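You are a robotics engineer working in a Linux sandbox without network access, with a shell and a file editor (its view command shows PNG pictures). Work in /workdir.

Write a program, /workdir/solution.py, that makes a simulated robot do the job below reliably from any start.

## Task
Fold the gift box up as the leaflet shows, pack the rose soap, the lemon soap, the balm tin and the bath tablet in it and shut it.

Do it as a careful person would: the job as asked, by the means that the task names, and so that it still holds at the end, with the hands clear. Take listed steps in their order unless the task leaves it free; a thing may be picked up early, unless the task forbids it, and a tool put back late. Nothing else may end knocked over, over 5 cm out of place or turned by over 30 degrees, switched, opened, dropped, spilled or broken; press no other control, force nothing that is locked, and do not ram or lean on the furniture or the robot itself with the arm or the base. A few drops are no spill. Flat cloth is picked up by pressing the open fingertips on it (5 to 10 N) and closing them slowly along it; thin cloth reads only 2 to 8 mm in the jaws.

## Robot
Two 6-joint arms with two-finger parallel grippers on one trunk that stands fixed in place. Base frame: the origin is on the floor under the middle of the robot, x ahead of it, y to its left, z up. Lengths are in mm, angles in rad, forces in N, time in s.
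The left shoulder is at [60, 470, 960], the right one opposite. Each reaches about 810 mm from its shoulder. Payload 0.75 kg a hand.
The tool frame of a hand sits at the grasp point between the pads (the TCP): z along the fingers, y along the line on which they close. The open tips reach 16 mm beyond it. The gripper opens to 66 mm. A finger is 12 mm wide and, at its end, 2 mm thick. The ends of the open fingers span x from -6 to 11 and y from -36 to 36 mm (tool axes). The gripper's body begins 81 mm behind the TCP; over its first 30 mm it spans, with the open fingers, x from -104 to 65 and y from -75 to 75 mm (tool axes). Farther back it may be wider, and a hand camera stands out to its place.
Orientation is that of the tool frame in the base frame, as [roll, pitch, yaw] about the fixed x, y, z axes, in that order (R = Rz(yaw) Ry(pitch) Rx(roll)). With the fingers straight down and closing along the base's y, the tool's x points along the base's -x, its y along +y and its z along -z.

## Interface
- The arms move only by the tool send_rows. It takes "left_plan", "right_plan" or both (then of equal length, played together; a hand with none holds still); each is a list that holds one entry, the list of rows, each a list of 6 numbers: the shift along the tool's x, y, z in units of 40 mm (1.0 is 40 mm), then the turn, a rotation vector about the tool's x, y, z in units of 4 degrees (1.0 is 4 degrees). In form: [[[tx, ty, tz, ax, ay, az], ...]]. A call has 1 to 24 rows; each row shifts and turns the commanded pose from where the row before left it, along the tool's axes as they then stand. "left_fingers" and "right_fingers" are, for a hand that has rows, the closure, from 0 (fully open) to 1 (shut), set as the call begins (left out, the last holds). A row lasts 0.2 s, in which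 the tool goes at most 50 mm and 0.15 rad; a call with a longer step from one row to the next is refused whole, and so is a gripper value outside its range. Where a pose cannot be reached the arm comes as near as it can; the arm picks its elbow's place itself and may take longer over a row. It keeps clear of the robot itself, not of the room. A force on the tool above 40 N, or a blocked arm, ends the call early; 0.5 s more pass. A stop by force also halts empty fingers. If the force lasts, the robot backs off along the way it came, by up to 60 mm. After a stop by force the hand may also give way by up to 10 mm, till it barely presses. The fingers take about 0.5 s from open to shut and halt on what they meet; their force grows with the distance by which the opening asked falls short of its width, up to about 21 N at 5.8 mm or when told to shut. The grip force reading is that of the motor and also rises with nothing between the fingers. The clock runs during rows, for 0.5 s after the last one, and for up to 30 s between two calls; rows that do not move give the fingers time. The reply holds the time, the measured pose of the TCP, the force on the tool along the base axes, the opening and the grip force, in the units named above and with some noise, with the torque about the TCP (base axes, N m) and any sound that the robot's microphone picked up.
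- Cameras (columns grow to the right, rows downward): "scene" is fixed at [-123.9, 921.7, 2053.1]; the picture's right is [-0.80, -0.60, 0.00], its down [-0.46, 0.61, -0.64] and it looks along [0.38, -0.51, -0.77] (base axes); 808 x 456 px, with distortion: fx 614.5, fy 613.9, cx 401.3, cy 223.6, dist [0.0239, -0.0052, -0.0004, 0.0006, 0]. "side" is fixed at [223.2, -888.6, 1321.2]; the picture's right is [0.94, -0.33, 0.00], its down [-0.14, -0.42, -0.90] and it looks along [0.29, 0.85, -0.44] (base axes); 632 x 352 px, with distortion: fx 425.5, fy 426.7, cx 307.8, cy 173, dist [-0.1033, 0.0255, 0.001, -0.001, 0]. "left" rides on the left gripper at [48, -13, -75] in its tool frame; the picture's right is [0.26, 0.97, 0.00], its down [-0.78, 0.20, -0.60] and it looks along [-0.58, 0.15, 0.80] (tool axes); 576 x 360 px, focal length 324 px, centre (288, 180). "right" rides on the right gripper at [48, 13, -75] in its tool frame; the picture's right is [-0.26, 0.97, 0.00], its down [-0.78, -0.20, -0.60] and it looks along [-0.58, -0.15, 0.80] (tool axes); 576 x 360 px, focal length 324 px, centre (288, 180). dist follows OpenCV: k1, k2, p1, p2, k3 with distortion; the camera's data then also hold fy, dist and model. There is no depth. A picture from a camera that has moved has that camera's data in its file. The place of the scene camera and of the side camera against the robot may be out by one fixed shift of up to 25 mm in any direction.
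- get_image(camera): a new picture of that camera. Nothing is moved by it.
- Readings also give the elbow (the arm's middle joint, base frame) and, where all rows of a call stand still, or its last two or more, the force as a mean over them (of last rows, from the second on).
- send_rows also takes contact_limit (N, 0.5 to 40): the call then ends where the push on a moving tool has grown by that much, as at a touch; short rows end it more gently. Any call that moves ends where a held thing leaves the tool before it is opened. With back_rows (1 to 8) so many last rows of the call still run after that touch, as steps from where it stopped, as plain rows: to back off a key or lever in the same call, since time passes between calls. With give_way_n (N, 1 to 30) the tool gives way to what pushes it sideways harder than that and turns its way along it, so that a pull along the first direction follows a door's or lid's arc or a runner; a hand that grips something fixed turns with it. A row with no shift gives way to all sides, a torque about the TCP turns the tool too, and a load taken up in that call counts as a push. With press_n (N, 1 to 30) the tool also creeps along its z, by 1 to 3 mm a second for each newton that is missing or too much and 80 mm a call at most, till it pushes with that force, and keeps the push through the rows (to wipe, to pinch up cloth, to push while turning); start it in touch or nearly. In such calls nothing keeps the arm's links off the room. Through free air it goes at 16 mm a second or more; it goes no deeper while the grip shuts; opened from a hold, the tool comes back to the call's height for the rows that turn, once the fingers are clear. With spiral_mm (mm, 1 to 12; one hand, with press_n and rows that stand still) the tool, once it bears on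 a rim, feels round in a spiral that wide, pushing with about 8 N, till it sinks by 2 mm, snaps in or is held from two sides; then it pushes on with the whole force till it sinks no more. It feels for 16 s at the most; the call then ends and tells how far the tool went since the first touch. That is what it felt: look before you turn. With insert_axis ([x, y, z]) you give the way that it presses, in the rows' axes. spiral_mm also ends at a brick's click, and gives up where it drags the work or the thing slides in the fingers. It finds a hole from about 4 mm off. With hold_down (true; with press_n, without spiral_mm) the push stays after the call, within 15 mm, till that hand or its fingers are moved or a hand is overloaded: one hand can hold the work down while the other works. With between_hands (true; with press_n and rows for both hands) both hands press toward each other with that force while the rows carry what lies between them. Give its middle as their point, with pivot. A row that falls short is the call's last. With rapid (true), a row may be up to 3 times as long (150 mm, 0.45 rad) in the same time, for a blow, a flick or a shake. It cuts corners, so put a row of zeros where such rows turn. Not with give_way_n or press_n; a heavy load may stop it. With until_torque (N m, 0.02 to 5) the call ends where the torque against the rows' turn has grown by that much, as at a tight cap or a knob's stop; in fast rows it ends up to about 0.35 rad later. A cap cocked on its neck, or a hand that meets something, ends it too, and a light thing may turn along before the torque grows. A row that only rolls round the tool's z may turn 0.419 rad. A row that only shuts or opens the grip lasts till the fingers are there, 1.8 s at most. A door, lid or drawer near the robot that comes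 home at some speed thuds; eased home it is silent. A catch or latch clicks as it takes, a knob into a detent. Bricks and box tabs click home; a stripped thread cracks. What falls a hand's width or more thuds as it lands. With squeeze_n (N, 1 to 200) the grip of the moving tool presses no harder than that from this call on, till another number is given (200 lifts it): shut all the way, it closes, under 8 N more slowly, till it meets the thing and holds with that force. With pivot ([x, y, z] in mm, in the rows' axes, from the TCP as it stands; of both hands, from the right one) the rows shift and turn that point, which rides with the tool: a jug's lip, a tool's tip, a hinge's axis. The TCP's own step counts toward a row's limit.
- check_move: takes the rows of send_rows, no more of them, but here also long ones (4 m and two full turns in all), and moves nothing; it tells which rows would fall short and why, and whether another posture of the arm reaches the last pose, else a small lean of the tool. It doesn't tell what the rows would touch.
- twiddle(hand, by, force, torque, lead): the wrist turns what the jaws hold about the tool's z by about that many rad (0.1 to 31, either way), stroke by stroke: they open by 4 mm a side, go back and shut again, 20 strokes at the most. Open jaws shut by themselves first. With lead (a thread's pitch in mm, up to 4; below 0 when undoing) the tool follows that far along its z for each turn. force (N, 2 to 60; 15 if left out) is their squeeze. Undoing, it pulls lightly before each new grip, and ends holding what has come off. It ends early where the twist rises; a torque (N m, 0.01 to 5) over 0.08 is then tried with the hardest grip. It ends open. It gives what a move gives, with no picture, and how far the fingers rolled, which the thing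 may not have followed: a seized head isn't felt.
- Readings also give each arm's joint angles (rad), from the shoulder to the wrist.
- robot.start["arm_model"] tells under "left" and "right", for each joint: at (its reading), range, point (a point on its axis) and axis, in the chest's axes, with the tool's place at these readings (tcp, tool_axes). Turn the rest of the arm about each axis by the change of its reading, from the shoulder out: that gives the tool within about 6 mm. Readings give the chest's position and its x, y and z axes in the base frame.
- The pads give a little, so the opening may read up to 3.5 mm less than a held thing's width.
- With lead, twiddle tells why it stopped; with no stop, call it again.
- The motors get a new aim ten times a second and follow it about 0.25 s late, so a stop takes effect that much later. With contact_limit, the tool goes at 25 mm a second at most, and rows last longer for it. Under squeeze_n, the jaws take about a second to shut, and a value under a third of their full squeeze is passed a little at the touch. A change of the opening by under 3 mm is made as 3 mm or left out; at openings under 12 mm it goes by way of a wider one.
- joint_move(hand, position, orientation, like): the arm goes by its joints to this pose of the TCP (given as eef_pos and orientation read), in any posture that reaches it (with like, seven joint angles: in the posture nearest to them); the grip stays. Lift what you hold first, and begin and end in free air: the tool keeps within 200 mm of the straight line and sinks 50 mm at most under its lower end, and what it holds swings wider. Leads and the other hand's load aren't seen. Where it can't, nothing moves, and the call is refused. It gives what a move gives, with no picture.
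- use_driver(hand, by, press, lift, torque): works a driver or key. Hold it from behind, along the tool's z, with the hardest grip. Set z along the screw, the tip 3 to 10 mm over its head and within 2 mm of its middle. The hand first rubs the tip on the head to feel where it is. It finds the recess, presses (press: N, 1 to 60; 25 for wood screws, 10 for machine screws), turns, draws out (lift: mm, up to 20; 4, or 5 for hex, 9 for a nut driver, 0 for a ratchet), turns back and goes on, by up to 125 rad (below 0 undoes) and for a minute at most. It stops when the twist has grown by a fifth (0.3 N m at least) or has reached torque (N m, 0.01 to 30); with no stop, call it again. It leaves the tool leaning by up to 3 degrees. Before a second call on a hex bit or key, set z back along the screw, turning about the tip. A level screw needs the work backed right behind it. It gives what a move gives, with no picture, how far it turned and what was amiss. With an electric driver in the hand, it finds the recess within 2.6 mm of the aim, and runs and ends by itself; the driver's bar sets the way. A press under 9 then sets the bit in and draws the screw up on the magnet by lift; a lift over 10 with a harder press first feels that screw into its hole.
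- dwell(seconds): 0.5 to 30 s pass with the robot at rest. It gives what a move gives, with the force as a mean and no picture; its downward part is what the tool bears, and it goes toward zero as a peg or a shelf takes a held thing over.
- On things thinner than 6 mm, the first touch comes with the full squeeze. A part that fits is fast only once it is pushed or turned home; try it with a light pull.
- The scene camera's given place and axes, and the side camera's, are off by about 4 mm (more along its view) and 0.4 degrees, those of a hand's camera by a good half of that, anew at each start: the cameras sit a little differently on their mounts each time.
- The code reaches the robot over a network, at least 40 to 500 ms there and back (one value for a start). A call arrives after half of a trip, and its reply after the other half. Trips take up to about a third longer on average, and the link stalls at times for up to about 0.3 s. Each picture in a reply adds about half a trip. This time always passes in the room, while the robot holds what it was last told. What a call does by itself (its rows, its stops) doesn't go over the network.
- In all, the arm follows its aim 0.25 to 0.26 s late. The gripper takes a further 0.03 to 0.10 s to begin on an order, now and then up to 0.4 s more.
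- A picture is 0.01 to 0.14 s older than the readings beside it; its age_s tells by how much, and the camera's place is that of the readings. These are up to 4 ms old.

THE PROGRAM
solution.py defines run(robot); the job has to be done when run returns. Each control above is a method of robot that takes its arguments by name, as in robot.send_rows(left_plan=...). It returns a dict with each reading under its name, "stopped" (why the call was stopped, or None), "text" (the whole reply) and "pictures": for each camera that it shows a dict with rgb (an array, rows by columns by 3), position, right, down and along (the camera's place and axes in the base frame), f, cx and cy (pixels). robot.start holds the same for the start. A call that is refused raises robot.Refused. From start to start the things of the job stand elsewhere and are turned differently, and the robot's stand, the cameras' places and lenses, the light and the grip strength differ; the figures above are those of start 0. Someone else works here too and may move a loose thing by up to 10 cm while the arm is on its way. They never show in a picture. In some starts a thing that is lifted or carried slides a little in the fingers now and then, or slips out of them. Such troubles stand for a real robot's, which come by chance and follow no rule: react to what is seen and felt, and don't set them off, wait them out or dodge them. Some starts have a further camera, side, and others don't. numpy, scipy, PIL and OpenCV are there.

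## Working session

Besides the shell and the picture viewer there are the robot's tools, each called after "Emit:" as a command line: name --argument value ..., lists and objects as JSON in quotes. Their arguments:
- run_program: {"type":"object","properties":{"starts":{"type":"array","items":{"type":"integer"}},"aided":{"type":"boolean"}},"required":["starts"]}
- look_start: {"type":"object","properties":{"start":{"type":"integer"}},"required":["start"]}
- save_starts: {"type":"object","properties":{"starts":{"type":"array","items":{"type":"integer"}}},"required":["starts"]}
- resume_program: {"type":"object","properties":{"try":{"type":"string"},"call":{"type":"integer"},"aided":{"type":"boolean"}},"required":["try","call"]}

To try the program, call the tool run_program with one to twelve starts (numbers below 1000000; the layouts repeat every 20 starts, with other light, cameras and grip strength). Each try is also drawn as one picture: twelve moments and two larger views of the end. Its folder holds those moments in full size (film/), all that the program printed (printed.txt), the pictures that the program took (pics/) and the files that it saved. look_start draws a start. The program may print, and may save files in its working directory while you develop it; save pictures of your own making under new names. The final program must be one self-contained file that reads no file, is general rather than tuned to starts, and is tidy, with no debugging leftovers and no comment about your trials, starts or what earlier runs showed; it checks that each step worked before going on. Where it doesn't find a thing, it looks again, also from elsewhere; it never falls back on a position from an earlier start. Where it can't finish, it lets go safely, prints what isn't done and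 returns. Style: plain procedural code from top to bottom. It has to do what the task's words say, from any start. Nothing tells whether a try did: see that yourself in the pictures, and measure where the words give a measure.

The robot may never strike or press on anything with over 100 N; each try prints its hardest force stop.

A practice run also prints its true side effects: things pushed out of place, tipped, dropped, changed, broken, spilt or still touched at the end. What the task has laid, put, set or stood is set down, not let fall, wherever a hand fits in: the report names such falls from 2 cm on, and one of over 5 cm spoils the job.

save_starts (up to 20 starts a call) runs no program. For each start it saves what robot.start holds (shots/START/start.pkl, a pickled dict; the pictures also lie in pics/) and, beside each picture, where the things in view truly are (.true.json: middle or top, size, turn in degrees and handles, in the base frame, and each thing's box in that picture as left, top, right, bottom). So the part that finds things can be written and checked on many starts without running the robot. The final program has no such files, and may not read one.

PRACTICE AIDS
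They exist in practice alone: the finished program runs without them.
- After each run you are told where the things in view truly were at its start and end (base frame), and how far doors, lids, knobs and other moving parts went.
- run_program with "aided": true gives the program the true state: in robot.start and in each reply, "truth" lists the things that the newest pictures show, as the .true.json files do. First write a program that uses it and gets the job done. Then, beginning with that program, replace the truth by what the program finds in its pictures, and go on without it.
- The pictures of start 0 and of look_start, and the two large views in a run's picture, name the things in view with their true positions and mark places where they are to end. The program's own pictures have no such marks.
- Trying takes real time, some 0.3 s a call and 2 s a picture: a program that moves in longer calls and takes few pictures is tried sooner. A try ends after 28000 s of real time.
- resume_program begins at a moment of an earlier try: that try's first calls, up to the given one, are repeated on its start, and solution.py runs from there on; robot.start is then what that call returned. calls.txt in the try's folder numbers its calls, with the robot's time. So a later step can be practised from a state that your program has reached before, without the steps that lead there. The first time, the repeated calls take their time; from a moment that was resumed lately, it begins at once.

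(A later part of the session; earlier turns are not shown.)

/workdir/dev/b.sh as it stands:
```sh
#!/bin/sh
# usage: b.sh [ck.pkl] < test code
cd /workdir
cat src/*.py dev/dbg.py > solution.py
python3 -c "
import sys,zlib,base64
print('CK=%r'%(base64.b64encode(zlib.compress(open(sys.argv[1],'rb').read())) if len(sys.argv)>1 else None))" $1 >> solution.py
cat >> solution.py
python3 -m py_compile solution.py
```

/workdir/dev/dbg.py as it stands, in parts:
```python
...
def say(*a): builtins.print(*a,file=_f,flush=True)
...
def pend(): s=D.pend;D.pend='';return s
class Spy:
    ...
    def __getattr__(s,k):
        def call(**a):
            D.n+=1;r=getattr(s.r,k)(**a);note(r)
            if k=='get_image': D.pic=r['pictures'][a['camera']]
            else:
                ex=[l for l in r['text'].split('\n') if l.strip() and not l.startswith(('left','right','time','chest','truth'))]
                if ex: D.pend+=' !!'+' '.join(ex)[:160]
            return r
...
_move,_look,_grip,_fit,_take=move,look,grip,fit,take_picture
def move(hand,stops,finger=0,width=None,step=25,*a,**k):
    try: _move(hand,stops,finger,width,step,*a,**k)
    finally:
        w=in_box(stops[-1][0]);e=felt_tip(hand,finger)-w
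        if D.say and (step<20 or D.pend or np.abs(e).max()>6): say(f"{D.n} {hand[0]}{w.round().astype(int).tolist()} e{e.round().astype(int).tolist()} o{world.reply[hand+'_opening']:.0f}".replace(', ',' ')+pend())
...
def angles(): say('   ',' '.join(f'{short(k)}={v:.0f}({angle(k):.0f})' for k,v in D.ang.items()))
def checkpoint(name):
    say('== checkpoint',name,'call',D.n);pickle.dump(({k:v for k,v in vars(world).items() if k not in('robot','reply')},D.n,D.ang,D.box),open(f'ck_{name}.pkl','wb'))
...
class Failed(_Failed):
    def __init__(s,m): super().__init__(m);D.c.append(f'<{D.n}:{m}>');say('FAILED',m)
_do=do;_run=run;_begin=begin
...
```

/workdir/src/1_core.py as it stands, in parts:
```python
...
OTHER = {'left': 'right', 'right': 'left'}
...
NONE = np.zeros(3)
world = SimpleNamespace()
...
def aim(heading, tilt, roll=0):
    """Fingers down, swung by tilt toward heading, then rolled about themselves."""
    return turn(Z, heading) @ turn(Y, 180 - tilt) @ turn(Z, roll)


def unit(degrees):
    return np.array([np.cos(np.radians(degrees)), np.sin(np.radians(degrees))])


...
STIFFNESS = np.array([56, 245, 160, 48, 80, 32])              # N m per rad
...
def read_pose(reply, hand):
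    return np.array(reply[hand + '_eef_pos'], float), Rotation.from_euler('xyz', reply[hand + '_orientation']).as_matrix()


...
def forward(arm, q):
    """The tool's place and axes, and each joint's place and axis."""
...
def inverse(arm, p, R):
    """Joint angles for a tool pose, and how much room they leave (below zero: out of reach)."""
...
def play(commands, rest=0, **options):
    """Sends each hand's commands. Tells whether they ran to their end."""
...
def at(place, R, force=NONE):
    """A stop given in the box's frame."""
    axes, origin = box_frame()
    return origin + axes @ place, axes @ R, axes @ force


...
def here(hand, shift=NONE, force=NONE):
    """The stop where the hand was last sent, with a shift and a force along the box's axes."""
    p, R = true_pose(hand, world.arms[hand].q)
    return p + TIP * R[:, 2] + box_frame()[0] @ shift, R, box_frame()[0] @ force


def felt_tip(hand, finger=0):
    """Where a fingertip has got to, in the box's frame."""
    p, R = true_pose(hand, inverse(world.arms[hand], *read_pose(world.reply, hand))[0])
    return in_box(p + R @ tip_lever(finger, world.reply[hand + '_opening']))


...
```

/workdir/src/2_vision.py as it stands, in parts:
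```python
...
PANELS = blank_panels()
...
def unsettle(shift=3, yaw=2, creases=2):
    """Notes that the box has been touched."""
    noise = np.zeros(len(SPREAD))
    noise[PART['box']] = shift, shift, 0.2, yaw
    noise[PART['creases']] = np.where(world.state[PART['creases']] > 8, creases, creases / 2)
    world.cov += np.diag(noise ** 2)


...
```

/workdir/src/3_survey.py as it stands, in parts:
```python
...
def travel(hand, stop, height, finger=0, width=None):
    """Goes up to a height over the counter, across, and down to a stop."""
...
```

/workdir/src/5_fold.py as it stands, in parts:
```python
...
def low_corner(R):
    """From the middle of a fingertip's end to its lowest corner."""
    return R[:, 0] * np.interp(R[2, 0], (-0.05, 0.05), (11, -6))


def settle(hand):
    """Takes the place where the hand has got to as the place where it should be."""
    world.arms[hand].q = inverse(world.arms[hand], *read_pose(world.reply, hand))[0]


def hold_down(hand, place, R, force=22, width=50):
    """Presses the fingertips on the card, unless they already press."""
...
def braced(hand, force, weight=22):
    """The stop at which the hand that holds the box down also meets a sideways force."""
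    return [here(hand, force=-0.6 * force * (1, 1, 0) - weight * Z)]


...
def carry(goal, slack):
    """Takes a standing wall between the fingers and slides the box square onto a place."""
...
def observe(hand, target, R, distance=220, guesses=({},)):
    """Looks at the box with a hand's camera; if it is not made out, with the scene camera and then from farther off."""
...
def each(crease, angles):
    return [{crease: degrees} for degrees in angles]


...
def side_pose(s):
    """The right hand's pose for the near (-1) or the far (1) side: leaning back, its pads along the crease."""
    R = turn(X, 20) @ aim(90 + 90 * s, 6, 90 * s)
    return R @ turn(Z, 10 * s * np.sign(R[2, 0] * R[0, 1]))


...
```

```bash
cd /workdir; sed -n '/checkpoint 6/,$p' runs/089_start11/out.txt | head -96 | grep -v "^--" | cut -c1-140 | sed 's/LOOK left n6//'
```

```text
== checkpoint 6 call 217
219  hits244 0.86 m0.01 s[118, 57, 9] [386.3 -42.4 839.1  -0.1] 
221 l[0 170 0] e[-5 1 -1] o51
222 l[0 172 0] e[-5 -1 -1] o51
223 l[0 168 16] e[-16 -27 12] o50
224 l[-17 126 63] e[0 0 4] o50
226  hits252 0.91 m0.01 s[127, 121, 115] [387.  -42.4 839.2  -0. ] 
228 l[0 169 0] e[-4 1 0] o51
229 l[0 172 0] e[-4 -1 -1] o51
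230 l[0 168 16] e[-17 -27 11] o50
231 l[-19 126 62] e[2 1 4] o50
233  hits237 0.81 m0.01 s[112, 110, 110] [386.9 -42.1 839.3  -0.2] 
235 l[0 169 0] e[-4 1 -1] o50
236 l[0 172 0] e[-4 -1 0] o51
237 l[0 167 16] e[-20 -30 12] o50
238 l[-22 123 63] e[0 1 4] o50
240  hits252 0.89 m0.01 s[128, 124, 124] [386.6 -42.1 839.5  -0.2] nbe=93/89
242 l[0 170 0] e[-3 1 0] o50
243 l[0 172 0] e[-3 -2 1] o52
244 l[0 167 16] e[-3 -10 15] o51 inner=29 top=15
245 l[0 156 33] e[-20 -22 1] o50 top=0 inner=14
246 l[-21 120 69] e[0 1 4] o50
248  hits250 0.88 m0.01 s[123, 121, 120] [386.7 -42.  839.6  -0.2] nbe=94/89 far=86/83 top=12/0
250 l[0 170 0] e[-5 -1 0] o50
251 l[0 171 0] e[-5 -6 6] o52 inner=20 top=3
252 l[0 164 16] e[-11 -24 12] o50 inner=36 top=14 front=14
253 l[-12 125 64] e[2 1 5] o50 inner=16 top=2 front=3
255  hits250 0.85 m0.01 s[125, 122, 121] [386.4 -41.8 839.8  -0.3] nbe=94/89 far=87/83 top=16/2
257 l[0 170 0] e[-7 -5 2] o50
258 l[0 172 0] e[-7 -16 9] o51 inner=29 top=9
259 l[0 164 16] e[-18 -30 10] o50 inner=33 top=12 front=22
260 l[-19 119 62] e[3 2 5] o50 inner=16 top=2 front=10
262  hits247 0.83 m0.01 s[121, 121, 120] [385.9 -41.2 839.9  -0.5] nbe=95/89 far=87/83 front=3/10 top=23/2
264 l[0 178 3] e[0 1 5] o24 inner=15 front=7
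266 l[0 48 60] e[-4 -5 4] o24 inner=26 top=9 front=91 nfe=91 ffe=91 inner=46 top=21 ffe=92
267 l[0 130 82] e[0 0 5] o24 inner=20 top=7 front=47 nfe=85 ffe=88
269  hits226 0.91 m0.01 s[105, 35, -43] [385.9 -41.8 839.9  -0.4] nbe=95/89 far=87/83 top=26/7 inner=4/20
271 l[0 50 62] e[-2 1 2] o50 top=19 inner=41 front=92 nfe=98 ffe=100
272 l[0 44 46] e[-2 1 0] o43 top=44 inner=48 nfe=102 ffe=104
273 l[0 45 35] e[-2 3 -1] o39 top=34 inner=84 nfe=94 ffe=94
274 l[0 49 28] e[-2 1 -1] o35 inner=95 ffe=93
275 l[0 54 22] e[-2 1 0] o30 inner=102 top=39 front=88 nfe=89 ffe=89 near=84
276 l[0 60 17] e[-2 -2 2] o24 inner=109 top=41 far=85
277 l[0 67 15] e[-2 4 1] o11 inner=124 top=51 front=91 near=87 far=87
281 l[0 73 14] e[-4 -2 -1] o11 inner=120 top=54 !!stopped in row 2 (left hand): the held thing left the tool; the commanded pose is now the 
282 l[0 78 13] e[-4 0 -2] o8 top=58
283 grip l 18->18.3 inner=115 top=50
284 l[0 78 28] e[-2 -3 0] o19 top=43 inner=108 front=88
285 grip l 0->12.9 inner=119 front=90
286 l[0 78 12] e[-6 0 -12] o9 top=59
287 grip l 0->8.3
288 l[0 78 12] e[-7 0 -12] o8
289 grip l 18->18.5 top=56
290 l[0 78 28] e[-3 -2 2] o17 top=44 inner=108 front=88
291 grip l 0->11.1 inner=121 front=90
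292 l[0 78 12] e[-9 0 -12] o8 top=59
293 grip l 0->8.5
294 l[0 78 12] e[-10 0 -12] o8 inner=120
295 grip l 18->17.8 inner=117 top=55
296 l[0 78 28] e[-4 -4 -1] o18 top=45 inner=109 front=88
297 grip l 0->12.1 inner=121 front=90
298 l[0 78 12] e[-8 0 -10] o8 top=60
299 grip l 0->8.5 inner=119
300 l[0 78 12] e[-8 0 -10] o8
301 grip l 30->30.7 inner=112 top=52
302 l[0 78 80] e[3 1 1] o30 inner=71 top=34 front=52 near=84 far=84 nfe=85
304  hits177 0.87 m0.01 s[55, -65, -78] [385.5 -41.7 839.7  -0.8] nbe=95/89 inner=63/71 top=43/34
306 l[0 47 39] e[2 1 1] o50 top=36 inner=77 front=81 ffe=112 nfe=110 near=88 far=89
307 l[0 45 35] e[1 3 0] o39 inner=83 front=83 nfe=88 far=92 near=84
308 l[0 49 28] e[2 -1 6] o37 inner=96 top=22 front=86
309 l[0 54 22] e[1 -5 13] o34 inner=104 top=14 front=88
310 l[0 60 17] e[1 -10 18] o31 inner=114 top=3 front=90
311 l[0 67 15] e[1 -15 21] o30 inner=117 top=-1 nfe=94
312 l[0 73 14] e[1 -21 22] o29 ffe=110
313 l[0 78 13] e[1 -11 22] o29
314 grip l 18->27.0 inner=120 ffe=107
315 l[0 78 28] e[0 -3 11] o20 top=10 inner=113 front=87 ffe=103 nfe=89
316 grip l 0->19.5 top=13 inner=112
FAILED the left hand was stopped (stopped in row 9 (left hand): the force on the tool passed its limit at 40 N (the readings are from after 
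319 l[0 78 12] e[0 -6 24] o19 top=22 inner=108 front=91 nfe=93 !!stops so far: 1, the hardest at 40 N stopped in row 9 (left hand): the forc
320 l[0 73 36] e[1 1 0] o17 inner=114 ffe=91 far=86 !!stops so far: 1, the hardest at 40 N
321 grip l 50->49.5 inner=96 front=81 nfe=88 far=85 !!stops so far: 1, the hardest at 40 N
322 l[0 74 86] e[1 1 2] o50 inner=71 top=16 front=52 ffe=88 nfe=85 !!stops so far: 1, the hardest at 40 N
323 l[-122 470 230] e[0 1 -1] o66 !!stops so far: 1, the hardest at 40 N
324 r[-2 -27 10] e[0 0 0] o0 !!stops so far: 1, the hardest at 40 N
325 grip r 50->49.3 fbe=91 nbe=94 far=55 near=62 !!stops so far: 1, the hardest at 40 N
326 r[-2 -59 48] e[-1 -1 -1] o50 nbe=74 fbe=74 near=65 far=65 !!stops so far: 1, the hardest at 40 N
```

```bash
cd /workdir; sed -n '/checkpoint 2/,$p' runs/089_start4/out.txt | head -84 | grep -v "^--" | cut -c1-140 | sed 's/LOOK right n4//'
```

```text
== checkpoint 2 call 78
81 l[15 15 10] e[0 1 -2] o50
83  hits207 0.85 m0.00 s[188, 153, -47] [ 342.5 -107.4  837.8    1. ] 
85 r[-117 -20 4] e[-3 -1 0] o51
86 r[-119 -20 4] e[0 -1 0] o52
87 r[-119 -20 12] e[2 -3 -3] o53 box(349,-109 y2 t0) near=8
88 r[-116 -20 21] e[39 -12 6] o50 near=0
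89 r[-63 -31 62] e[-1 0 1] o50
91  hits214 0.88 m0.00 s[200, 197, 188] [ 344.9 -106.8  837.5    2.2] 
93 r[-118 -20 4] e[-3 -2 0] o51
94 r[-120 -20 4] e[0 -2 1] o52
95 r[-119 -20 12] e[41 -11 9] o50 box(356,-110 y4 t0)
96 r[-64 -30 57] e[0 0 0] o50
98  hits206 0.87 m0.00 s[192, 192, 187] [ 350.8 -107.   837.4    4.6] 
100 r[-117 -20 4] e[-3 -2 0] o51
101 r[-120 -20 4] e[1 -2 1] o53
102 r[-118 -20 12] e[11 -10 -2] o52 box(366,-110 y8 t0) near=10
103 r[-115 -20 21] e[10 -10 -3] o52 near=21
104 r[-111 -20 29] e[10 -10 -4] o51 near=31
105 r[-104 -20 36] e[6 -10 -6] o51 near=39
106 r[-129 -20 25] e[1 -1 1] o50 near=15
108  hits179 0.82 m0.00 s[163, 163, 162] [ 361.2 -107.2  837.5    8.8] 
111 r[-48 -62 15] e[-4 2 8] o51 box(368,-110 y9 t0) near=119 nbe=-12 near=141 nfe=-12
112 r[-101 -62 75] e[1 -2 1] o50 nbe=-4 near=75 nfe=-4
114  hits159 0.71 m0.02 s[107, -15, -63] [ 364.2 -105.6  837.5   10.5] nbe=-31/-4 nfe=-33/-4
FAILED the right hand was stopped (stopped in row 22 (right hand): the force on the tool passed its limit at 40 N (the readings are from aft
118 r[-48 -62 15] e[-5 -2 9] o50 box(369,-108 y10 t0) nbe=-28 near=145 nfe=-28 !!stops so far: 1, the hardest at 40 N stopped in row 22 (rig
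119 l[-5 18 9] e[0 0 0] o50 !!stops so far: 1, the hardest at 40 N
120 grip l 50->50.0 nbe=-18 nfe=-18 !!stops so far: 1, the hardest at 40 N
121 l[1 50 47] e[1 0 -1] o50 !!stops so far: 1, the hardest at 40 N
122 l[5 544 233] e[0 -2 0] o66 box(371,-107 y10 t0) nbe=-15 near=141 nfe=-15 !!stops so far: 1, the hardest at 40 N
123 r[-29 -60 30] e[0 0 0] o50 !!stops so far: 1, the hardest at 40 N
124 grip r 50->50.2 !!stops so far: 1, the hardest at 40 N
125 r[-34 -77 77] e[0 0 1] o50 box(395,-110 y4 t0) nbe=-12 near=82 nfe=-12 !!stops so far: 1, the hardest at 40 N
126 r[-152 -302 233] e[1 -1 0] o66 !!stops so far: 1, the hardest at 40 N
127 LOOK scene n1 hits458 0.92 m0.00 s[434] [ 389.6 -106.6  837.3    4.5] 
128 l[15 15 30] e[1 0 -1] o50 !!stops so far: 1, the hardest at 40 N
129 l[15 15 10] e[-1 0 -2] o50 !!stops so far: 1, the hardest at 40 N
130 r[-104 -105 97] e[-2 0 0] o66 !!stops so far: 1, the hardest at 40 N
131  hits180 0.85 m0.01 s[159, -54, -120] [ 390.  -105.8  837.1    4.9] 
132 l[13 15 79] e[-1 -1 2] o50 !!stops so far: 1, the hardest at 40 N
## 2@132:LLLSS<118:the right hand was stopped (stopped in row 22 (right hand): the force on the tool passed its limit at 40 N (the readings 
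== checkpoint 3 call 132
133 l[-74 544 233] e[0 2 0] o66 !!stops so far: 1, the hardest at 40 N
134 r[-79 -42 65] e[0 0 -2] o44 !!stops so far: 1, the hardest at 40 N
135 r[-79 -25 23] e[-2 1 -1] o44 !!stops so far: 1, the hardest at 40 N
136 grip r 0->1.9 box(391,-109 y5 t0) near=89 !!stops so far: 1, the hardest at 40 N
137 r[-79 -25 23] e[0 -1 0] o2 box(340,-95 y0 t0) !!stops so far: 1, the hardest at 40 N
138 grip r 44->43.7 near=82 !!stops so far: 1, the hardest at 40 N
139 r[-79 -47 78] e[0 -1 1] o44 !!stops so far: 1, the hardest at 40 N
140 r[-56 -94 81] e[-1 0 1] o66 !!stops so far: 1, the hardest at 40 N
141 LOOK right n1 hits205 0.82 m0.00 s[107] [335.2 -91.8 837.3   0.2] 
142 r[-66 -338 233] e[1 0 -1] o66 !!stops so far: 1, the hardest at 40 N
143 l[-15 15 30] e[0 1 -1] o50 !!stops so far: 1, the hardest at 40 N
144 l[-15 15 10] e[-2 2 -2] o50 !!stops so far: 1, the hardest at 40 N
145 r[73 -101 102] e[-1 1 -1] o66 box(340,-93 y0 t0) !!stops so far: 1, the hardest at 40 N
146  hits201 0.63 m0.00 s[82, -9, -39] [334.7 -89.1 837.6   0.1] 
147 r[127 -20 29] e[-2 1 1] o50 !!stops so far: 1, the hardest at 40 N
148 r[118 -20 4] e[3 -1 1] o51 !!stops so far: 1, the hardest at 40 N
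149 r[119 -20 4] e[0 -1 1] o52 !!stops so far: 1, the hardest at 40 N
150 r[118 -20 12] e[-2 -1 -2] o52 box(336,-92 y-1 t0) far=8 !!stops so far: 1, the hardest at 40 N
151 r[115 -20 21] e[-55 31 -11] o50 far=0 !!stops so far: 1, the hardest at 40 N
152 r[47 12 45] e[-1 0 1] o50 !!stops so far: 1, the hardest at 40 N
153 r[73 -101 102] e[3 -1 1] o66 !!stops so far: 1, the hardest at 40 N
154  hits193 0.62 m0.00 s[72, 72, -14] [332.2 -87.3 837.7  -0.9] 
155 r[127 -20 29] e[-3 1 2] o50 !!stops so far: 1, the hardest at 40 N
156 r[118 -20 4] e[3 -1 1] o51 !!stops so far: 1, the hardest at 40 N
157 r[120 -20 4] e[0 -1 0] o52 !!stops so far: 1, the hardest at 40 N
158 r[119 -20 12] e[-2 -2 -1] o52 far=10 !!stops so far: 1, the hardest at 40 N
159 r[116 -20 21] e[-57 33 -11] o50 far=0 !!stops so far: 1, the hardest at 40 N
160 r[45 13 46] e[1 -1 0] o50 !!stops so far: 1, the hardest at 40 N
161 r[73 -101 102] e[0 -2 -4] o66 !!stops so far: 1, the hardest at 40 N
162  hits195 0.62 m0.00 s[86, 86, -2] [330.7 -86.6 837.7  -1.7] 
163 r[128 -20 29] e[-1 1 1] o50 !!stops so far: 1, the hardest at 40 N
164 r[118 -20 4] e[3 -1 1] o51 !!stops so far: 1, the hardest at 40 N
165 r[120 -20 4] e[0 -1 1] o52 !!stops so far: 1, the hardest at 40 N
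```

```bash
cd /workdir; sed -i "s/if ex: D.pend+=/ex=[l for l in ex if not l.startswith('stops so far')]\n                if ex: D.pend+=/" dev/dbg.py; sed -i "s/D.c.append(f'<{D.n}:{m}>')/D.c.append(f'<{D.n}:{m[:95]}>')/" dev/dbg.py
cat > dev/lift.py <<'E'
def lift2(hand,panel,rim,R,push,torque,angles,width=50,hold=0,weight=22,bf=0.6):
    _, point, axis, _ = PANELS[panel]
    out = np.cross(Z, (*axis, 0))
    finger, length, rim = np.sign(R[:, 1] @ out), (np.array(rim) - point) @ out[:2], np.array([*rim, -low_corner(R)[2]])
    travel(hand, at(rim + 8 * out + 25 * Z, R), 40, finger, width)
    br=lambda f:[here(OTHER[hand], force=-bf * f * (1, 1, 0) - weight * Z)]
    move(hand, [at(rim + 8 * out + 3 * Z, R), at(rim + 8 * out - Z, R, -8 * Z), at(rim + 8 * out, R, -3 * Z),
                at(rim - 2 * out, R, -3 * out - 3 * Z)], finger, step=4)
    move(hand, [at(rim, R, -push * out - 3 * Z)], finger, step=4, rest=1, brace=br(-push * out))
    say('   F',world.reply[hand+'_wrist_force'])
    start = rim + out * np.clip((felt_tip(hand, finger) - rim) @ out, -5, 5)
    def arc(degrees, effort=1, clear=0):
        cos, sin = unit(degrees)
        along, normal = cos * out + sin * Z, cos * Z - sin * out
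        bend = torque * np.interp(degrees, (0, 17, 30, 45), (0, 1, 0.7, 0.5)) / length * 1000
        force = effort * (bend * normal - np.interp(degrees, (25, 45), (push, min(push, 9))) * along) - 3 * max(0, 1 - degrees / 10) * Z
        return start - length * out + (length + clear) * along, R, force
    move(hand,[at(*arc(a)) for a in angles],finger,step=19)
    for i in range(hold):
        play({hand:[]},1);say('   hold',felt_tip(hand,finger),world.reply[hand+'_wrist_force'],pend())
        if (felt_tip(hand, finger) - arc(angles[-1])[0]) @ out < -14: break
    settle(hand)
    move(hand, [here(hand), here(hand, 30 * Z + 10 * out)], step=20, brace=braced(OTHER[hand], NONE))
    unsettle()
E
(cat dev/lift.py; cat <<'E'
def test(robot):
    D.say=0
    carry((347,-90),14);s=1;R=side_pose(s)
    hold_down('left', np.array([-15 * s, 23, 3]), aim(-90, 42))
    observe('right', (85 * s, -25, 15), R);checkpoint('x');D.say=1
    for RR,push,ang,hold in ((R,14,(6,12),4),(R,20,(6,12),4),(R,14,(12,26,40),0)):
        say('---',push,ang)
        lift2('right','far',(119.5,-20),RR,push,0.2,ang,hold=hold)
        observe('right', (85 * s, -25, 15), R,guesses=each('far',(0,20)))
E
) | sh dev/b.sh runs/089_start4/ck_3.pkl
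```

```text
(no output)
```

Emit:
resume_program --try "089_start4" --call 132 --aided true

```text
start 4: the program ran to its end; ended at 364 s after 32 calls; force stops 2, the hardest at 40 N; side effects: none; picture: runs/090_start4/film.png
truly, at the start (base frame, mm): gift box middle [335.0, -254.0, 839.0], turned -169.0 degrees; rose soap middle [393.0, 54.0, 847.0], turned -87.0 degrees; gift box inside top [335.0, -255.0, 841.0], turned -169.0 degrees; lemon soap middle [304.0, -17.0, 847.0], turned -83.0 degrees; balm tin middle [404.0, -11.0, 847.0], turned 5.0 degrees; bath tablet middle [320.0, 83.0, 847.0], turned -5.0 degrees; gift box inner wall middle [307.0, -104.0, 839.0], turned to 0.0 degrees (shut 90.0, open 0.0); gift box front wall middle [316.0, -152.0, 839.0], turned to -0.0 degrees (shut 90.0, open 0.0); gift box wall top middle [311.0, -128.0, 839.0], turned to 0.0 degrees (shut 90.0, open 0.0); gift box right front ear middle [219.0, -168.0, 839.0], turned to -0.0 degrees (shut 90.0, open 0.0); gift box right side middle [238.0, -272.0, 839.0], turned to 0.0 degrees (shut 90.0, open 0.0); gift box left front ear middle [412.0, -132.0, 839.0], turned to -0.0 degrees (shut 90.0, open 0.0); UV steriliser start button middle [493.0, 150.0, 868.0], slid to -0.0 (shut 0.0, open 2.0); gift box left side middle [431.0, -236.0, 839.0], turned to 0.0 degrees (shut 90.0, open 0.0); gift box back wall middle [354.0, -355.0, 839.0], turned to -0.0 degrees (shut 90.0, open 0.0); gift box right back ear middle [258.0, -373.0, 839.0], turned to 0.0 degrees (shut 90.0, open 0.0)
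truly, at the end (base frame, mm): gift box middle [325.0, -85.0, 840.0], turned 175.0 degrees; rose soap middle [377.0, 288.0, 847.0], turned -91.0 degrees; gift box inside top [325.0, -86.0, 841.0], turned 175.0 degrees; lemon soap middle [247.0, 288.0, 847.0], turned -90.0 degrees; balm tin middle [311.0, 291.0, 847.0], turned 7.0 degrees; bath tablet middle [442.0, 289.0, 847.0], turned -6.0 degrees; gift box left side middle [423.0, -94.0, 840.0], turned to 1.4 degrees (shut 90.0, open 0.0); gift box front wall middle [335.0, 18.0, 840.0], turned to 0.3 degrees (shut 90.0, open 0.0); gift box left back ear middle [413.0, -196.0, 840.0], turned to 0.4 degrees (shut 90.0, open 0.0); gift box wall top middle [337.0, 43.0, 840.0], turned to -0.1 degrees (shut 90.0, open 0.0); gift box right side middle [246.0, -77.0, 861.0], turned to 81.9 degrees (shut 90.0, open 0.0); gift box left front ear middle [433.0, 11.0, 840.0], turned to 0.1 degrees (shut 90.0, open 0.0); gift box inner wall middle [340.0, 67.0, 840.0], turned to -0.0 degrees (shut 90.0, open 0.0); gift box right front ear middle [251.0, 27.0, 860.0], turned to -11.5 degrees (shut 90.0, open 0.0); gift box back wall middle [316.0, -188.0, 840.0], turned to 0.0 degrees (shut 90.0, open 0.0); gift box right back ear middle [232.0, -179.0, 860.0], turned to -11.6 degrees (shut 90.0, open 0.0)
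truly, parts that move: gift box inner wall turns from 90 (shut) to 0 (open) degrees: 0 at the start, 0 to 0.1 on the way, -0 at the end; gift box front wall turns from 90 (shut) to 0 (open) degrees: -0 at the start, -0 to 0.3 on the way, 0.3 at the end; gift box wall top turns from 90 (shut) to 0 (open) degrees: 0 at the start, -0.1 to 0 on the way, -0.1 at the end; gift box right front ear turns from 90 (shut) to 0 (open) degrees: -0 at the start, -27.7 to 0.1 on the way, -11.5 at the end; gift box right side turns from 90 (shut) to 0 (open) degrees: 0 at the start, 0 to 145.4 on the way, 81.9 at the end; gift box left front ear turns from 90 (shut) to 0 (open) degrees: -0 at the start, -0 to 0.1 on the way, 0.1 at the end; UV steriliser start button slides from 0 (shut) to 2 (open) mm: -0 at the start, -0 to -0 on the way, -0 at the end; gift box left side turns from 90 (shut) to 0 (open) degrees: 0 at the start, 0 to 14.2 on the way, 1.4 at the end
```

```bash
cd /workdir; cat $(ls -d runs/* | tail -1)/out.txt | cut -c1-130
```

```text
141 LOOK right n1 hits202 0.82 m0.00 s[103] [343.8 -91.1 837.3   0.1]  box(394,-110 y4 t0) nbe=-12 near=82 nfe=-12 box(390,-110 y5
146 LOOK right n1 hits201 0.62 m0.00 s[81] [343.4 -88.9 837.6   0. ] 
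== checkpoint x call 146
--- 14 (6, 12)
148 r[117 -20 4] e[2 0 1] o51 box(347,-93 y-1 t0)
149 r[120 -20 4] e[-1 0 1] o52
   F [13.7, -5.6, 5.9]
150 r[118 -20 12] e[0 0 2] o52 far=14
   hold [117.9 -19.9  14.6] [19.1, -0.5, -3.0] 
   hold [117.8 -20.   14.7] [19.4, -1.8, -3.8] 
   hold [117.8 -20.   14.8] [18.8, -1.0, -3.1] 
   hold [117.7 -19.9  14.9] [19.4, -1.7, -2.9] 
155 r[102 -17 49] e[1 0 2] o50 far=-0
157 LOOK right n2 hits197 0.63 m0.00 s[80, -2] [342.  -87.8 837.6  -0.6] 
--- 20 (6, 12)
159 r[118 -20 4] e[3 0 1] o51
160 r[120 -20 4] e[-4 0 1] o52 box(342,-91 y-2 t0)
   F [19.1, -6.4, 10.2]
FAILED the right hand was stopped (stopped in row 2 (left hand): the force on the tool passed its limit at 40 N (the readings are 
163 r[114 -20 12] e[-11 1 -7] o50 box(325,-85 y-5 t0) !!stopped in row 2 (left hand): the force on the tool passed its limit at 40
## call last):
  File "solution.py", line 1603, in run
    test(robot)
    ~~~~^^^^^^^
  File "solution.py", line 1640, in test
    lift2('right','far',(119.5,-20),RR,push,0.2,ang,hold=hold)
    ~~~~~^^^^^^^^^^^^^^^^^^^^^^^^^^^^^^^^^^^^^^^^^^^^^^^^^^^^^
  File "solution.py", line 1626, in lift2
    move(hand,[at(*arc(a)) for a in angles],finger,step=19)
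    ~~~~^^^^^^^^^^^^^^^^^^^^^^^^^^^^^^^^^^^^^^^^^^^^^^^^^^^
  File "solution.py", line 1547, in move
    try: _move(hand,stops,finger,width,step,*a,**k)
         ~~~~~^^^^^^^^^^^^^^^^^^^^^^^^^^^^^^^^^^^^^
  File "solution.py", line 223, in move
    raise Failed(f"the {hand} hand was stopped ({world.reply['stopped'] or 'out of reach'})")
<run_path>.Failed: the right hand was stopped (stopped in row 2 (left hand): the force on the tool passed its limit at 40 N (the r

164 peek
```

```bash
cd /workdir; (cat dev/lift.py; cat <<'E'
def test(robot):
    s=1;R=side_pose(s)
    for RR,push,ang,hold in ((R,12,(6,12,16),2),(R,14,(6,12,16,20),2),(R,14,(12,26,40),1)):
        say('---',push,ang)
        lift2('right','far',(119.5,-20),RR,push,0.2,ang,hold=hold)
        observe('right', (85 * s, -25, 15), R,guesses=each('far',(0,20)))
E
) | sh dev/b.sh runs/090_start4/ck_x.pkl
```

```text
(no output)
```

Emit:
resume_program --try "090_start4" --call 146 --aided true

```text
start 4: the program ran to its end; ended at 377 s after 24 calls; force stops 0; side effects: guest box is still touched; picture: runs/091_start4/film.png
truly, at the start (base frame, mm): gift box middle [335.0, -254.0, 839.0], turned -169.0 degrees; rose soap middle [393.0, 54.0, 847.0], turned -87.0 degrees; gift box inside top [335.0, -255.0, 841.0], turned -169.0 degrees; lemon soap middle [304.0, -17.0, 847.0], turned -83.0 degrees; balm tin middle [404.0, -11.0, 847.0], turned 5.0 degrees; bath tablet middle [320.0, 83.0, 847.0], turned -5.0 degrees; gift box inner wall middle [307.0, -104.0, 839.0], turned to 0.0 degrees (shut 90.0, open 0.0); gift box front wall middle [316.0, -152.0, 839.0], turned to -0.0 degrees (shut 90.0, open 0.0); gift box wall top middle [311.0, -128.0, 839.0], turned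 to 0.0 degrees (shut 90.0, open 0.0); gift box right front ear middle [219.0, -168.0, 839.0], turned to -0.0 degrees (shut 90.0, open 0.0); gift box right side middle [238.0, -272.0, 839.0], turned to 0.0 degrees (shut 90.0, open 0.0); gift box left front ear middle [412.0, -132.0, 839.0], turned to -0.0 degrees (shut 90.0, open 0.0); UV steriliser start button middle [493.0, 150.0, 868.0], slid to -0.0 (shut 0.0, open 2.0); gift box left side middle [431.0, -236.0, 839.0], turned to 0.0 degrees (shut 90.0, open 0.0); gift box back wall middle [354.0, -355.0, 839.0], turned to -0.0 degrees (shut 90.0, open 0.0); gift box right back ear middle [258.0, -373.0, 839.0], turned to 0.0 degrees (shut 90.0, open 0.0)
truly, at the end (base frame, mm): gift box middle [344.0, -92.0, 839.0], turned 178.0 degrees; rose soap middle [377.0, 288.0, 847.0], turned -91.0 degrees; gift box inside top [344.0, -93.0, 841.0], turned 178.0 degrees; lemon soap middle [247.0, 288.0, 847.0], turned -90.0 degrees; balm tin middle [311.0, 291.0, 847.0], turned 7.0 degrees; bath tablet middle [442.0, 289.0, 847.0], turned -6.0 degrees; gift box right side middle [265.0, -89.0, 861.0], turned to 82.3 degrees (shut 90.0, open 0.0); gift box front wall middle [348.0, 12.0, 840.0], turned to 0.1 degrees (shut 90.0, open 0.0); gift box wall top middle [349.0, 37.0, 840.0], turned to -0.0 degrees (shut 90.0, open 0.0); gift box right front ear middle [263.0, 16.0, 860.0], turned to -11.6 degrees (shut 90.0, open 0.0); gift box left back ear middle [439.0, -197.0, 840.0], turned to 0.2 degrees (shut 90.0, open 0.0); gift box left side middle [442.0, -95.0, 840.0], turned to 0.3 degrees (shut 90.0, open 0.0); gift box inner wall middle [349.0, 61.0, 840.0], turned to 0.0 degrees (shut 90.0, open 0.0); gift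 box back wall middle [341.0, -195.0, 840.0], turned to 0.0 degrees (shut 90.0, open 0.0); gift box left front ear middle [446.0, 11.0, 840.0], turned to 0.1 degrees (shut 90.0, open 0.0); gift box right back ear middle [257.0, -191.0, 860.0], turned to -11.7 degrees (shut 90.0, open 0.0)
truly, parts that move: gift box inner wall turns from 90 (shut) to 0 (open) degrees: 0 at the start, 0 to 0 on the way, 0 at the end; gift box front wall turns from 90 (shut) to 0 (open) degrees: -0 at the start, -0 to 0.1 on the way, 0.1 at the end; gift box wall top turns from 90 (shut) to 0 (open) degrees: 0 at the start, 0 to 0 on the way, -0 at the end; gift box right front ear turns from 90 (shut) to 0 (open) degrees: -0 at the start, -11.7 to -0 on the way, -11.6 at the end; gift box right side turns from 90 (shut) to 0 (open) degrees: 0 at the start, 0 to 89.5 on the way, 82.3 at the end; gift box left front ear turns from 90 (shut) to 0 (open) degrees: -0 at the start, -0 to 0.1 on the way, 0.1 at the end; UV steriliser start button slides from 0 (shut) to 2 (open) mm: -0 at the start, -0 to -0 on the way, -0 at the end; gift box left side turns from 90 (shut) to 0 (open) degrees: 0 at the start, 0 to 0.3 on the way, 0.3 at the end
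```

```bash
cd /workdir; cat $(ls -d runs/* | tail -1)/out.txt | cut -c1-130
```

```text
--- 12 (6, 12, 16)
147 r[128 -20 29] e[-5 -1 -4] o50 box(348,-94 y0 t0) near=82 nfe=-12 nbe=-12
148 r[117 -20 4] e[2 0 1] o51 box(348,-93 y0 t0)
149 r[120 -20 4] e[-1 0 1] o52
   F [11.3, -4.0, 6.2]
150 r[117 -20 15] e[-45 35 0] o50 box(346,-92 y-1 t0)
   hold [73.3 13.2 15.7] [3.1, 3.5, -0.3] 
154 LOOK right n2 hits190 0.65 m0.00 s[108, 24] [341.  -87.  837.7  -1. ] 
--- 14 (6, 12, 16, 20)
156 r[117 -20 4] e[2 0 1] o51
157 r[119 -20 4] e[0 0 1] o52
   F [14.4, -5.7, 4.8]
158 r[117 -20 18] e[-53 37 -4] o50
   hold [64.2 15.7 13.7] [5.2, 3.4, -0.2] 
162 LOOK right n2 hits190 0.60 m0.00 s[106, 25] [341.  -86.6 837.7  -1.1] 
--- 14 (12, 26, 40)
164 r[118 -20 4] e[2 -1 1] o51
165 r[120 -20 4] e[0 -1 1] o52
   F [12.9, -7.5, 6.0]
166 r[110 -20 31] e[-41 20 -14] o50 box(344,-91 y-2 t0)
   hold [69.  -0.5 17.4] [4.9, 4.5, -0.9] 
170 LOOK right n2 hits192 0.61 m0.00 s[105, 24] [339.9 -86.6 837.7  -1.7] 
```

```bash
cd /workdir; sed -i 's/weight=22,bf=0.6):/weight=22,bf=0.6,bias=NONE,slow=0):/; s/at(rim, R, -push \* out - 3 \* Z)\]/at(rim, R, -push * out - 3 * Z+bias)]/; s/degrees \/ 10) \* Z$/degrees \/ 10) * Z+bias/' dev/lift.py
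python3 - <<'E'
s=open('/workdir/dev/lift.py').read()
s=s.replace("    move(hand,[at(*arc(a)) for a in angles],finger,step=19)\n","""    if slow:
        for a in angles:
            _move(hand,[at(*arc(a))],finger,step=19);r=world.reply;arm=world.arms[hand];q=inverse(arm,*read_pose(r,hand))[0];qc=inverse(arm,*arm.sent)[0]
            p,_,pts,ax=forward(arm,q);tau=-(np.sum(np.cross(p-pts,r[hand+'_wrist_force'])*ax,1)/1000+ax@r[hand+'_torque'])
            e=felt_tip(hand,finger)-arc(a)[0];say('  ',a,e,r[hand+'_wrist_force'],tau,(qc-q)*STIFFNESS,pend())
            if e@out<-14: break
    else: move(hand,[at(*arc(a)) for a in angles],finger,step=19)
""")
open('/workdir/dev/lift.py','w').write(s)
E
(cat dev/lift.py; cat <<'E'
def test(robot):
    s=1;R=side_pose(s);D.say=0
    for RR,push,bias in ((R,14,0),(R,14,4),(R,14,-4)):
        say('---',push,bias)
        lift2('right','far',(119.5,-20),RR,push,0.2,(3,6,9,11,13,15,17,19,22),bias=bias*Y,slow=1)
        observe('right', (85 * s, -25, 15), R,guesses=each('far',(0,20)))
E
) | sh dev/b.sh runs/090_start4/ck_x.pkl
```

```text
(no output)
```

Emit:
resume_program --try "090_start4" --call 146 --aided true

```text
start 4: the program ran to its end; ended at 387 s after 36 calls; force stops 0; side effects: guest box is still touched; picture: runs/092_start4/film.png
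truly, at the start (base frame, mm): gift box middle [335.0, -254.0, 839.0], turned -169.0 degrees; rose soap middle [393.0, 54.0, 847.0], turned -87.0 degrees; gift box inside top [335.0, -255.0, 841.0], turned -169.0 degrees; lemon soap middle [304.0, -17.0, 847.0], turned -83.0 degrees; balm tin middle [404.0, -11.0, 847.0], turned 5.0 degrees; bath tablet middle [320.0, 83.0, 847.0], turned -5.0 degrees; gift box inner wall middle [307.0, -104.0, 839.0], turned to 0.0 degrees (shut 90.0, open 0.0); gift box front wall middle [316.0, -152.0, 839.0], turned to -0.0 degrees (shut 90.0, open 0.0); gift box wall top middle [311.0, -128.0, 839.0], turned to 0.0 degrees (shut 90.0, open 0.0); gift box right front ear middle [219.0, -168.0, 839.0], turned to -0.0 degrees (shut 90.0, open 0.0); gift box right side middle [238.0, -272.0, 839.0], turned to 0.0 degrees (shut 90.0, open 0.0); gift box left front ear middle [412.0, -132.0, 839.0], turned to -0.0 degrees (shut 90.0, open 0.0); UV steriliser start button middle [493.0, 150.0, 868.0], slid to -0.0 (shut 0.0, open 2.0); gift box left side middle [431.0, -236.0, 839.0], turned to 0.0 degrees (shut 90.0, open 0.0); gift box back wall middle [354.0, -355.0, 839.0], turned to -0.0 degrees (shut 90.0, open 0.0); gift box right back ear middle [258.0, -373.0, 839.0], turned to 0.0 degrees (shut 90.0, open 0.0)
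truly, at the end (base frame, mm): gift box middle [340.0, -92.0, 839.0], turned 176.0 degrees; rose soap middle [377.0, 288.0, 847.0], turned -91.0 degrees; gift box inside top [340.0, -93.0, 841.0], turned 176.0 degrees; lemon soap middle [247.0, 288.0, 847.0], turned -90.0 degrees; balm tin middle [311.0, 291.0, 847.0], turned 7.0 degrees; bath tablet middle [442.0, 289.0, 847.0], turned -6.0 degrees; gift box right side middle [261.0, -86.0, 861.0], turned to 82.3 degrees (shut 90.0, open 0.0); gift box front wall middle [347.0, 12.0, 840.0], turned to 0.2 degrees (shut 90.0, open 0.0); gift box wall top middle [348.0, 36.0, 840.0], turned to -0.0 degrees (shut 90.0, open 0.0); gift box right front ear middle [262.0, 18.0, 860.0], turned to -11.6 degrees (shut 90.0, open 0.0); gift box left back ear middle [431.0, -200.0, 840.0], turned to 0.2 degrees (shut 90.0, open 0.0); gift box left side middle [438.0, -98.0, 840.0], turned to 0.0 degrees (shut 90.0, open 0.0); gift box inner wall middle [350.0, 61.0, 840.0], turned to 0.0 degrees (shut 90.0, open 0.0); gift box left front ear middle [444.0, 7.0, 840.0], turned to 0.1 degrees (shut 90.0, open 0.0); gift box back wall middle [333.0, -195.0, 840.0], turned to 0.0 degrees (shut 90.0, open 0.0); gift box right back ear middle [249.0, -188.0, 860.0], turned to -11.7 degrees (shut 90.0, open 0.0)
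truly, parts that move: gift box inner wall turns from 90 (shut) to 0 (open) degrees: 0 at the start, 0 to 0 on the way, 0 at the end; gift box front wall turns from 90 (shut) to 0 (open) degrees: -0 at the start, -0 to 0.2 on the way, 0.2 at the end; gift box wall top turns from 90 (shut) to 0 (open) degrees: 0 at the start, 0 to 0 on the way, -0 at the end; gift box right front ear turns from 90 (shut) to 0 (open) degrees: -0 at the start, -11.6 to -0 on the way, -11.6 at the end; gift box right side turns from 90 (shut) to 0 (open) degrees: 0 at the start, 0 to 82.5 on the way, 82.3 at the end; gift box left front ear turns from 90 (shut) to 0 (open) degrees: -0 at the start, -0 to 0.1 on the way, 0.1 at the end; UV steriliser start button slides from 0 (shut) to 2 (open) mm: -0 at the start, -0 to -0 on the way, -0 at the end; gift box left side turns from 90 (shut) to 0 (open) degrees: 0 at the start, 0 to 11.9 on the way, 0 at the end
```

```bash
cd /workdir; cat $(ls -d runs/* | tail -1)/out.txt | cut -c1-150 | tr -s ' '
```

```text
--- 14 0
 F [14.9, -4.4, 6.7]
 3 [-3.4 -1. -0.9] [17.8, -1.1, -1.8] [-6.7 0.8 4.1 -1.8 3.4 -0.2] [-5. -5.6 0.6 -1.2 2.4 -0.4] box(348,-94 y0 t0) near=82 nfe=-12 nbe=-12 b
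 6 [-3.3 -1. -2.1] [15.7, -1.6, -2.2] [-6.1 0.4 3.4 -1.7 3. -0.2] [-5. -6.5 -0.6 -1.3 2.6 -0.3] far=2
 9 [-3.2 -1.2 -0.9] [15.8, -3.8, -2.5] [-7.1 0.1 2.9 -2. 2.8 -0.1] [-5. -6.1 -1.2 -1.4 2.8 -0.2] far=6
 11 [-3.1 -1.2 -1.2] [16.0, -3.3, -3.2] [-6.9 -0.2 2.8 -2.1 2.9 -0.1] [-5.1 -6.6 -1. -1.5 2.7 -0.2] far=8
 13 [-2.9 -1. -1.2] [16.7, -1.6, -3.0] [-6.5 0. 3.3 -1.9 3.2 -0.1] [-5.2 -6.9 -0.7 -1.5 2.6 -0.2] 
 15 [-52. 37.5 -1.6] [2.9, 2.4, -1.7] [-0.3 -0.5 0.7 -0.1 0.8 -0.1] [ 0.5 -6.2 -2. -0.4 0.8 -0.1] far=0
158 LOOK right n2 hits187 0.60 m0.00 s[86, 5] [339.6 -86.8 837.7 -1.4] 
--- 14 4
 F [15.0, -7.4, 3.0]
 3 [-0.2 0. 0.8] [22.1, -3.5, -1.2] [-9.2 1.2 4.9 -2.5 4. -0.1] [-6.7 -5.5 0.5 -1.9 2.8 -0.2] far=3
 6 [-0.1 0.4 0.9] [19.3, -4.7, -3.2] [-8.7 0. 3.5 -2.6 3.5 -0.1] [-6.7 -5.8 -1.1 -1.8 3. -0.2] far=6
 9 [-0.3 0.9 0.9] [17.6, -6.7, -3.1] [-8.8 -0.2 2.7 -2.7 3. -0.1] [-6.8 -6.6 -1.2 -1.7 2.9 -0.3] far=9
 11 [-36.9 29.8 2.8] [2.9, 3.1, -0.8] [ 0. 0. 1.1 0. 0.8 -0.1] [-2.8 -6.8 -0.5 -0.6 0.6 -0.1] far=0
168 LOOK right n2 hits197 0.63 m0.00 s[86, 1] [338.3 -86.5 837.7 -1.8] 
--- 14 -4
 F [13.0, -1.8, 6.1]
 3 [-2.3 -3.1 -1.4] [14.4, 0.4, -1.5] [-4.8 0.9 3.7 -1.3 3. -0.3] [-3.7 -5.6 1. -0.9 2.4 -0.4] box(342,-91 y-2 t0) box(340,-92 y-3 t0)
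 6 [-3.1 -3.6 -3.4] [14.2, 0.8, -2.4] [-4.6 0.3 3.4 -1.2 2.9 -0.2] [-3.6 -6.7 0.5 -1. 2.4 -0.3] 
 9 [-2.8 -3.9 -3. ] [14.5, 0.1, -3.2] [-4.9 -0.1 3.2 -1.4 2.9 -0.2] [-3.7 -6.9 -0.1 -1.1 2.5 -0.3] far=4
 11 [-2.7 -3.9 -2.1] [15.8, 0.2, -3.6] [-5.4 -0.3 3.2 -1.5 3.1 -0.1] [-3.8 -6.5 -0.3 -1.1 2.6 -0.3] far=7
 13 [-2.5 -3.9 -3.4] [15.5, -0.6, -3.3] [-5.7 -0.2 3.1 -1.6 3. -0.1] [-4. -7.1 -0.4 -1. 2.8 -0.4] 
 15 [-2.4 -4. -3. ] [16.6, 0.9, -2.5] [-5.4 0.4 4. -1.5 3.4 -0.2] [-4.1 -6.8 -0.5 -1.1 2.9 -0.3] far=10
 17 [-2.3 -4.1 -2.9] [16.2, 0.2, -4.4] [-5.6 -0.7 3.1 -1.6 3.2 -0.1] [-4.2 -6.9 -0.2 -1.1 2.8 -0.3] far=12
 19 [-18.5 4.1 -4.8] [4.9, 0.7, -1.1] [-1.5 -0. 1.1 -0.3 1. -0. ] [-2.8 -6.3 -1.1 -0.5 1.7 -0.4] far=0
182 LOOK right n2 hits185 0.63 m0.00 s[73, 0] [335.4 -86.3 837.7 -3.5] 
```

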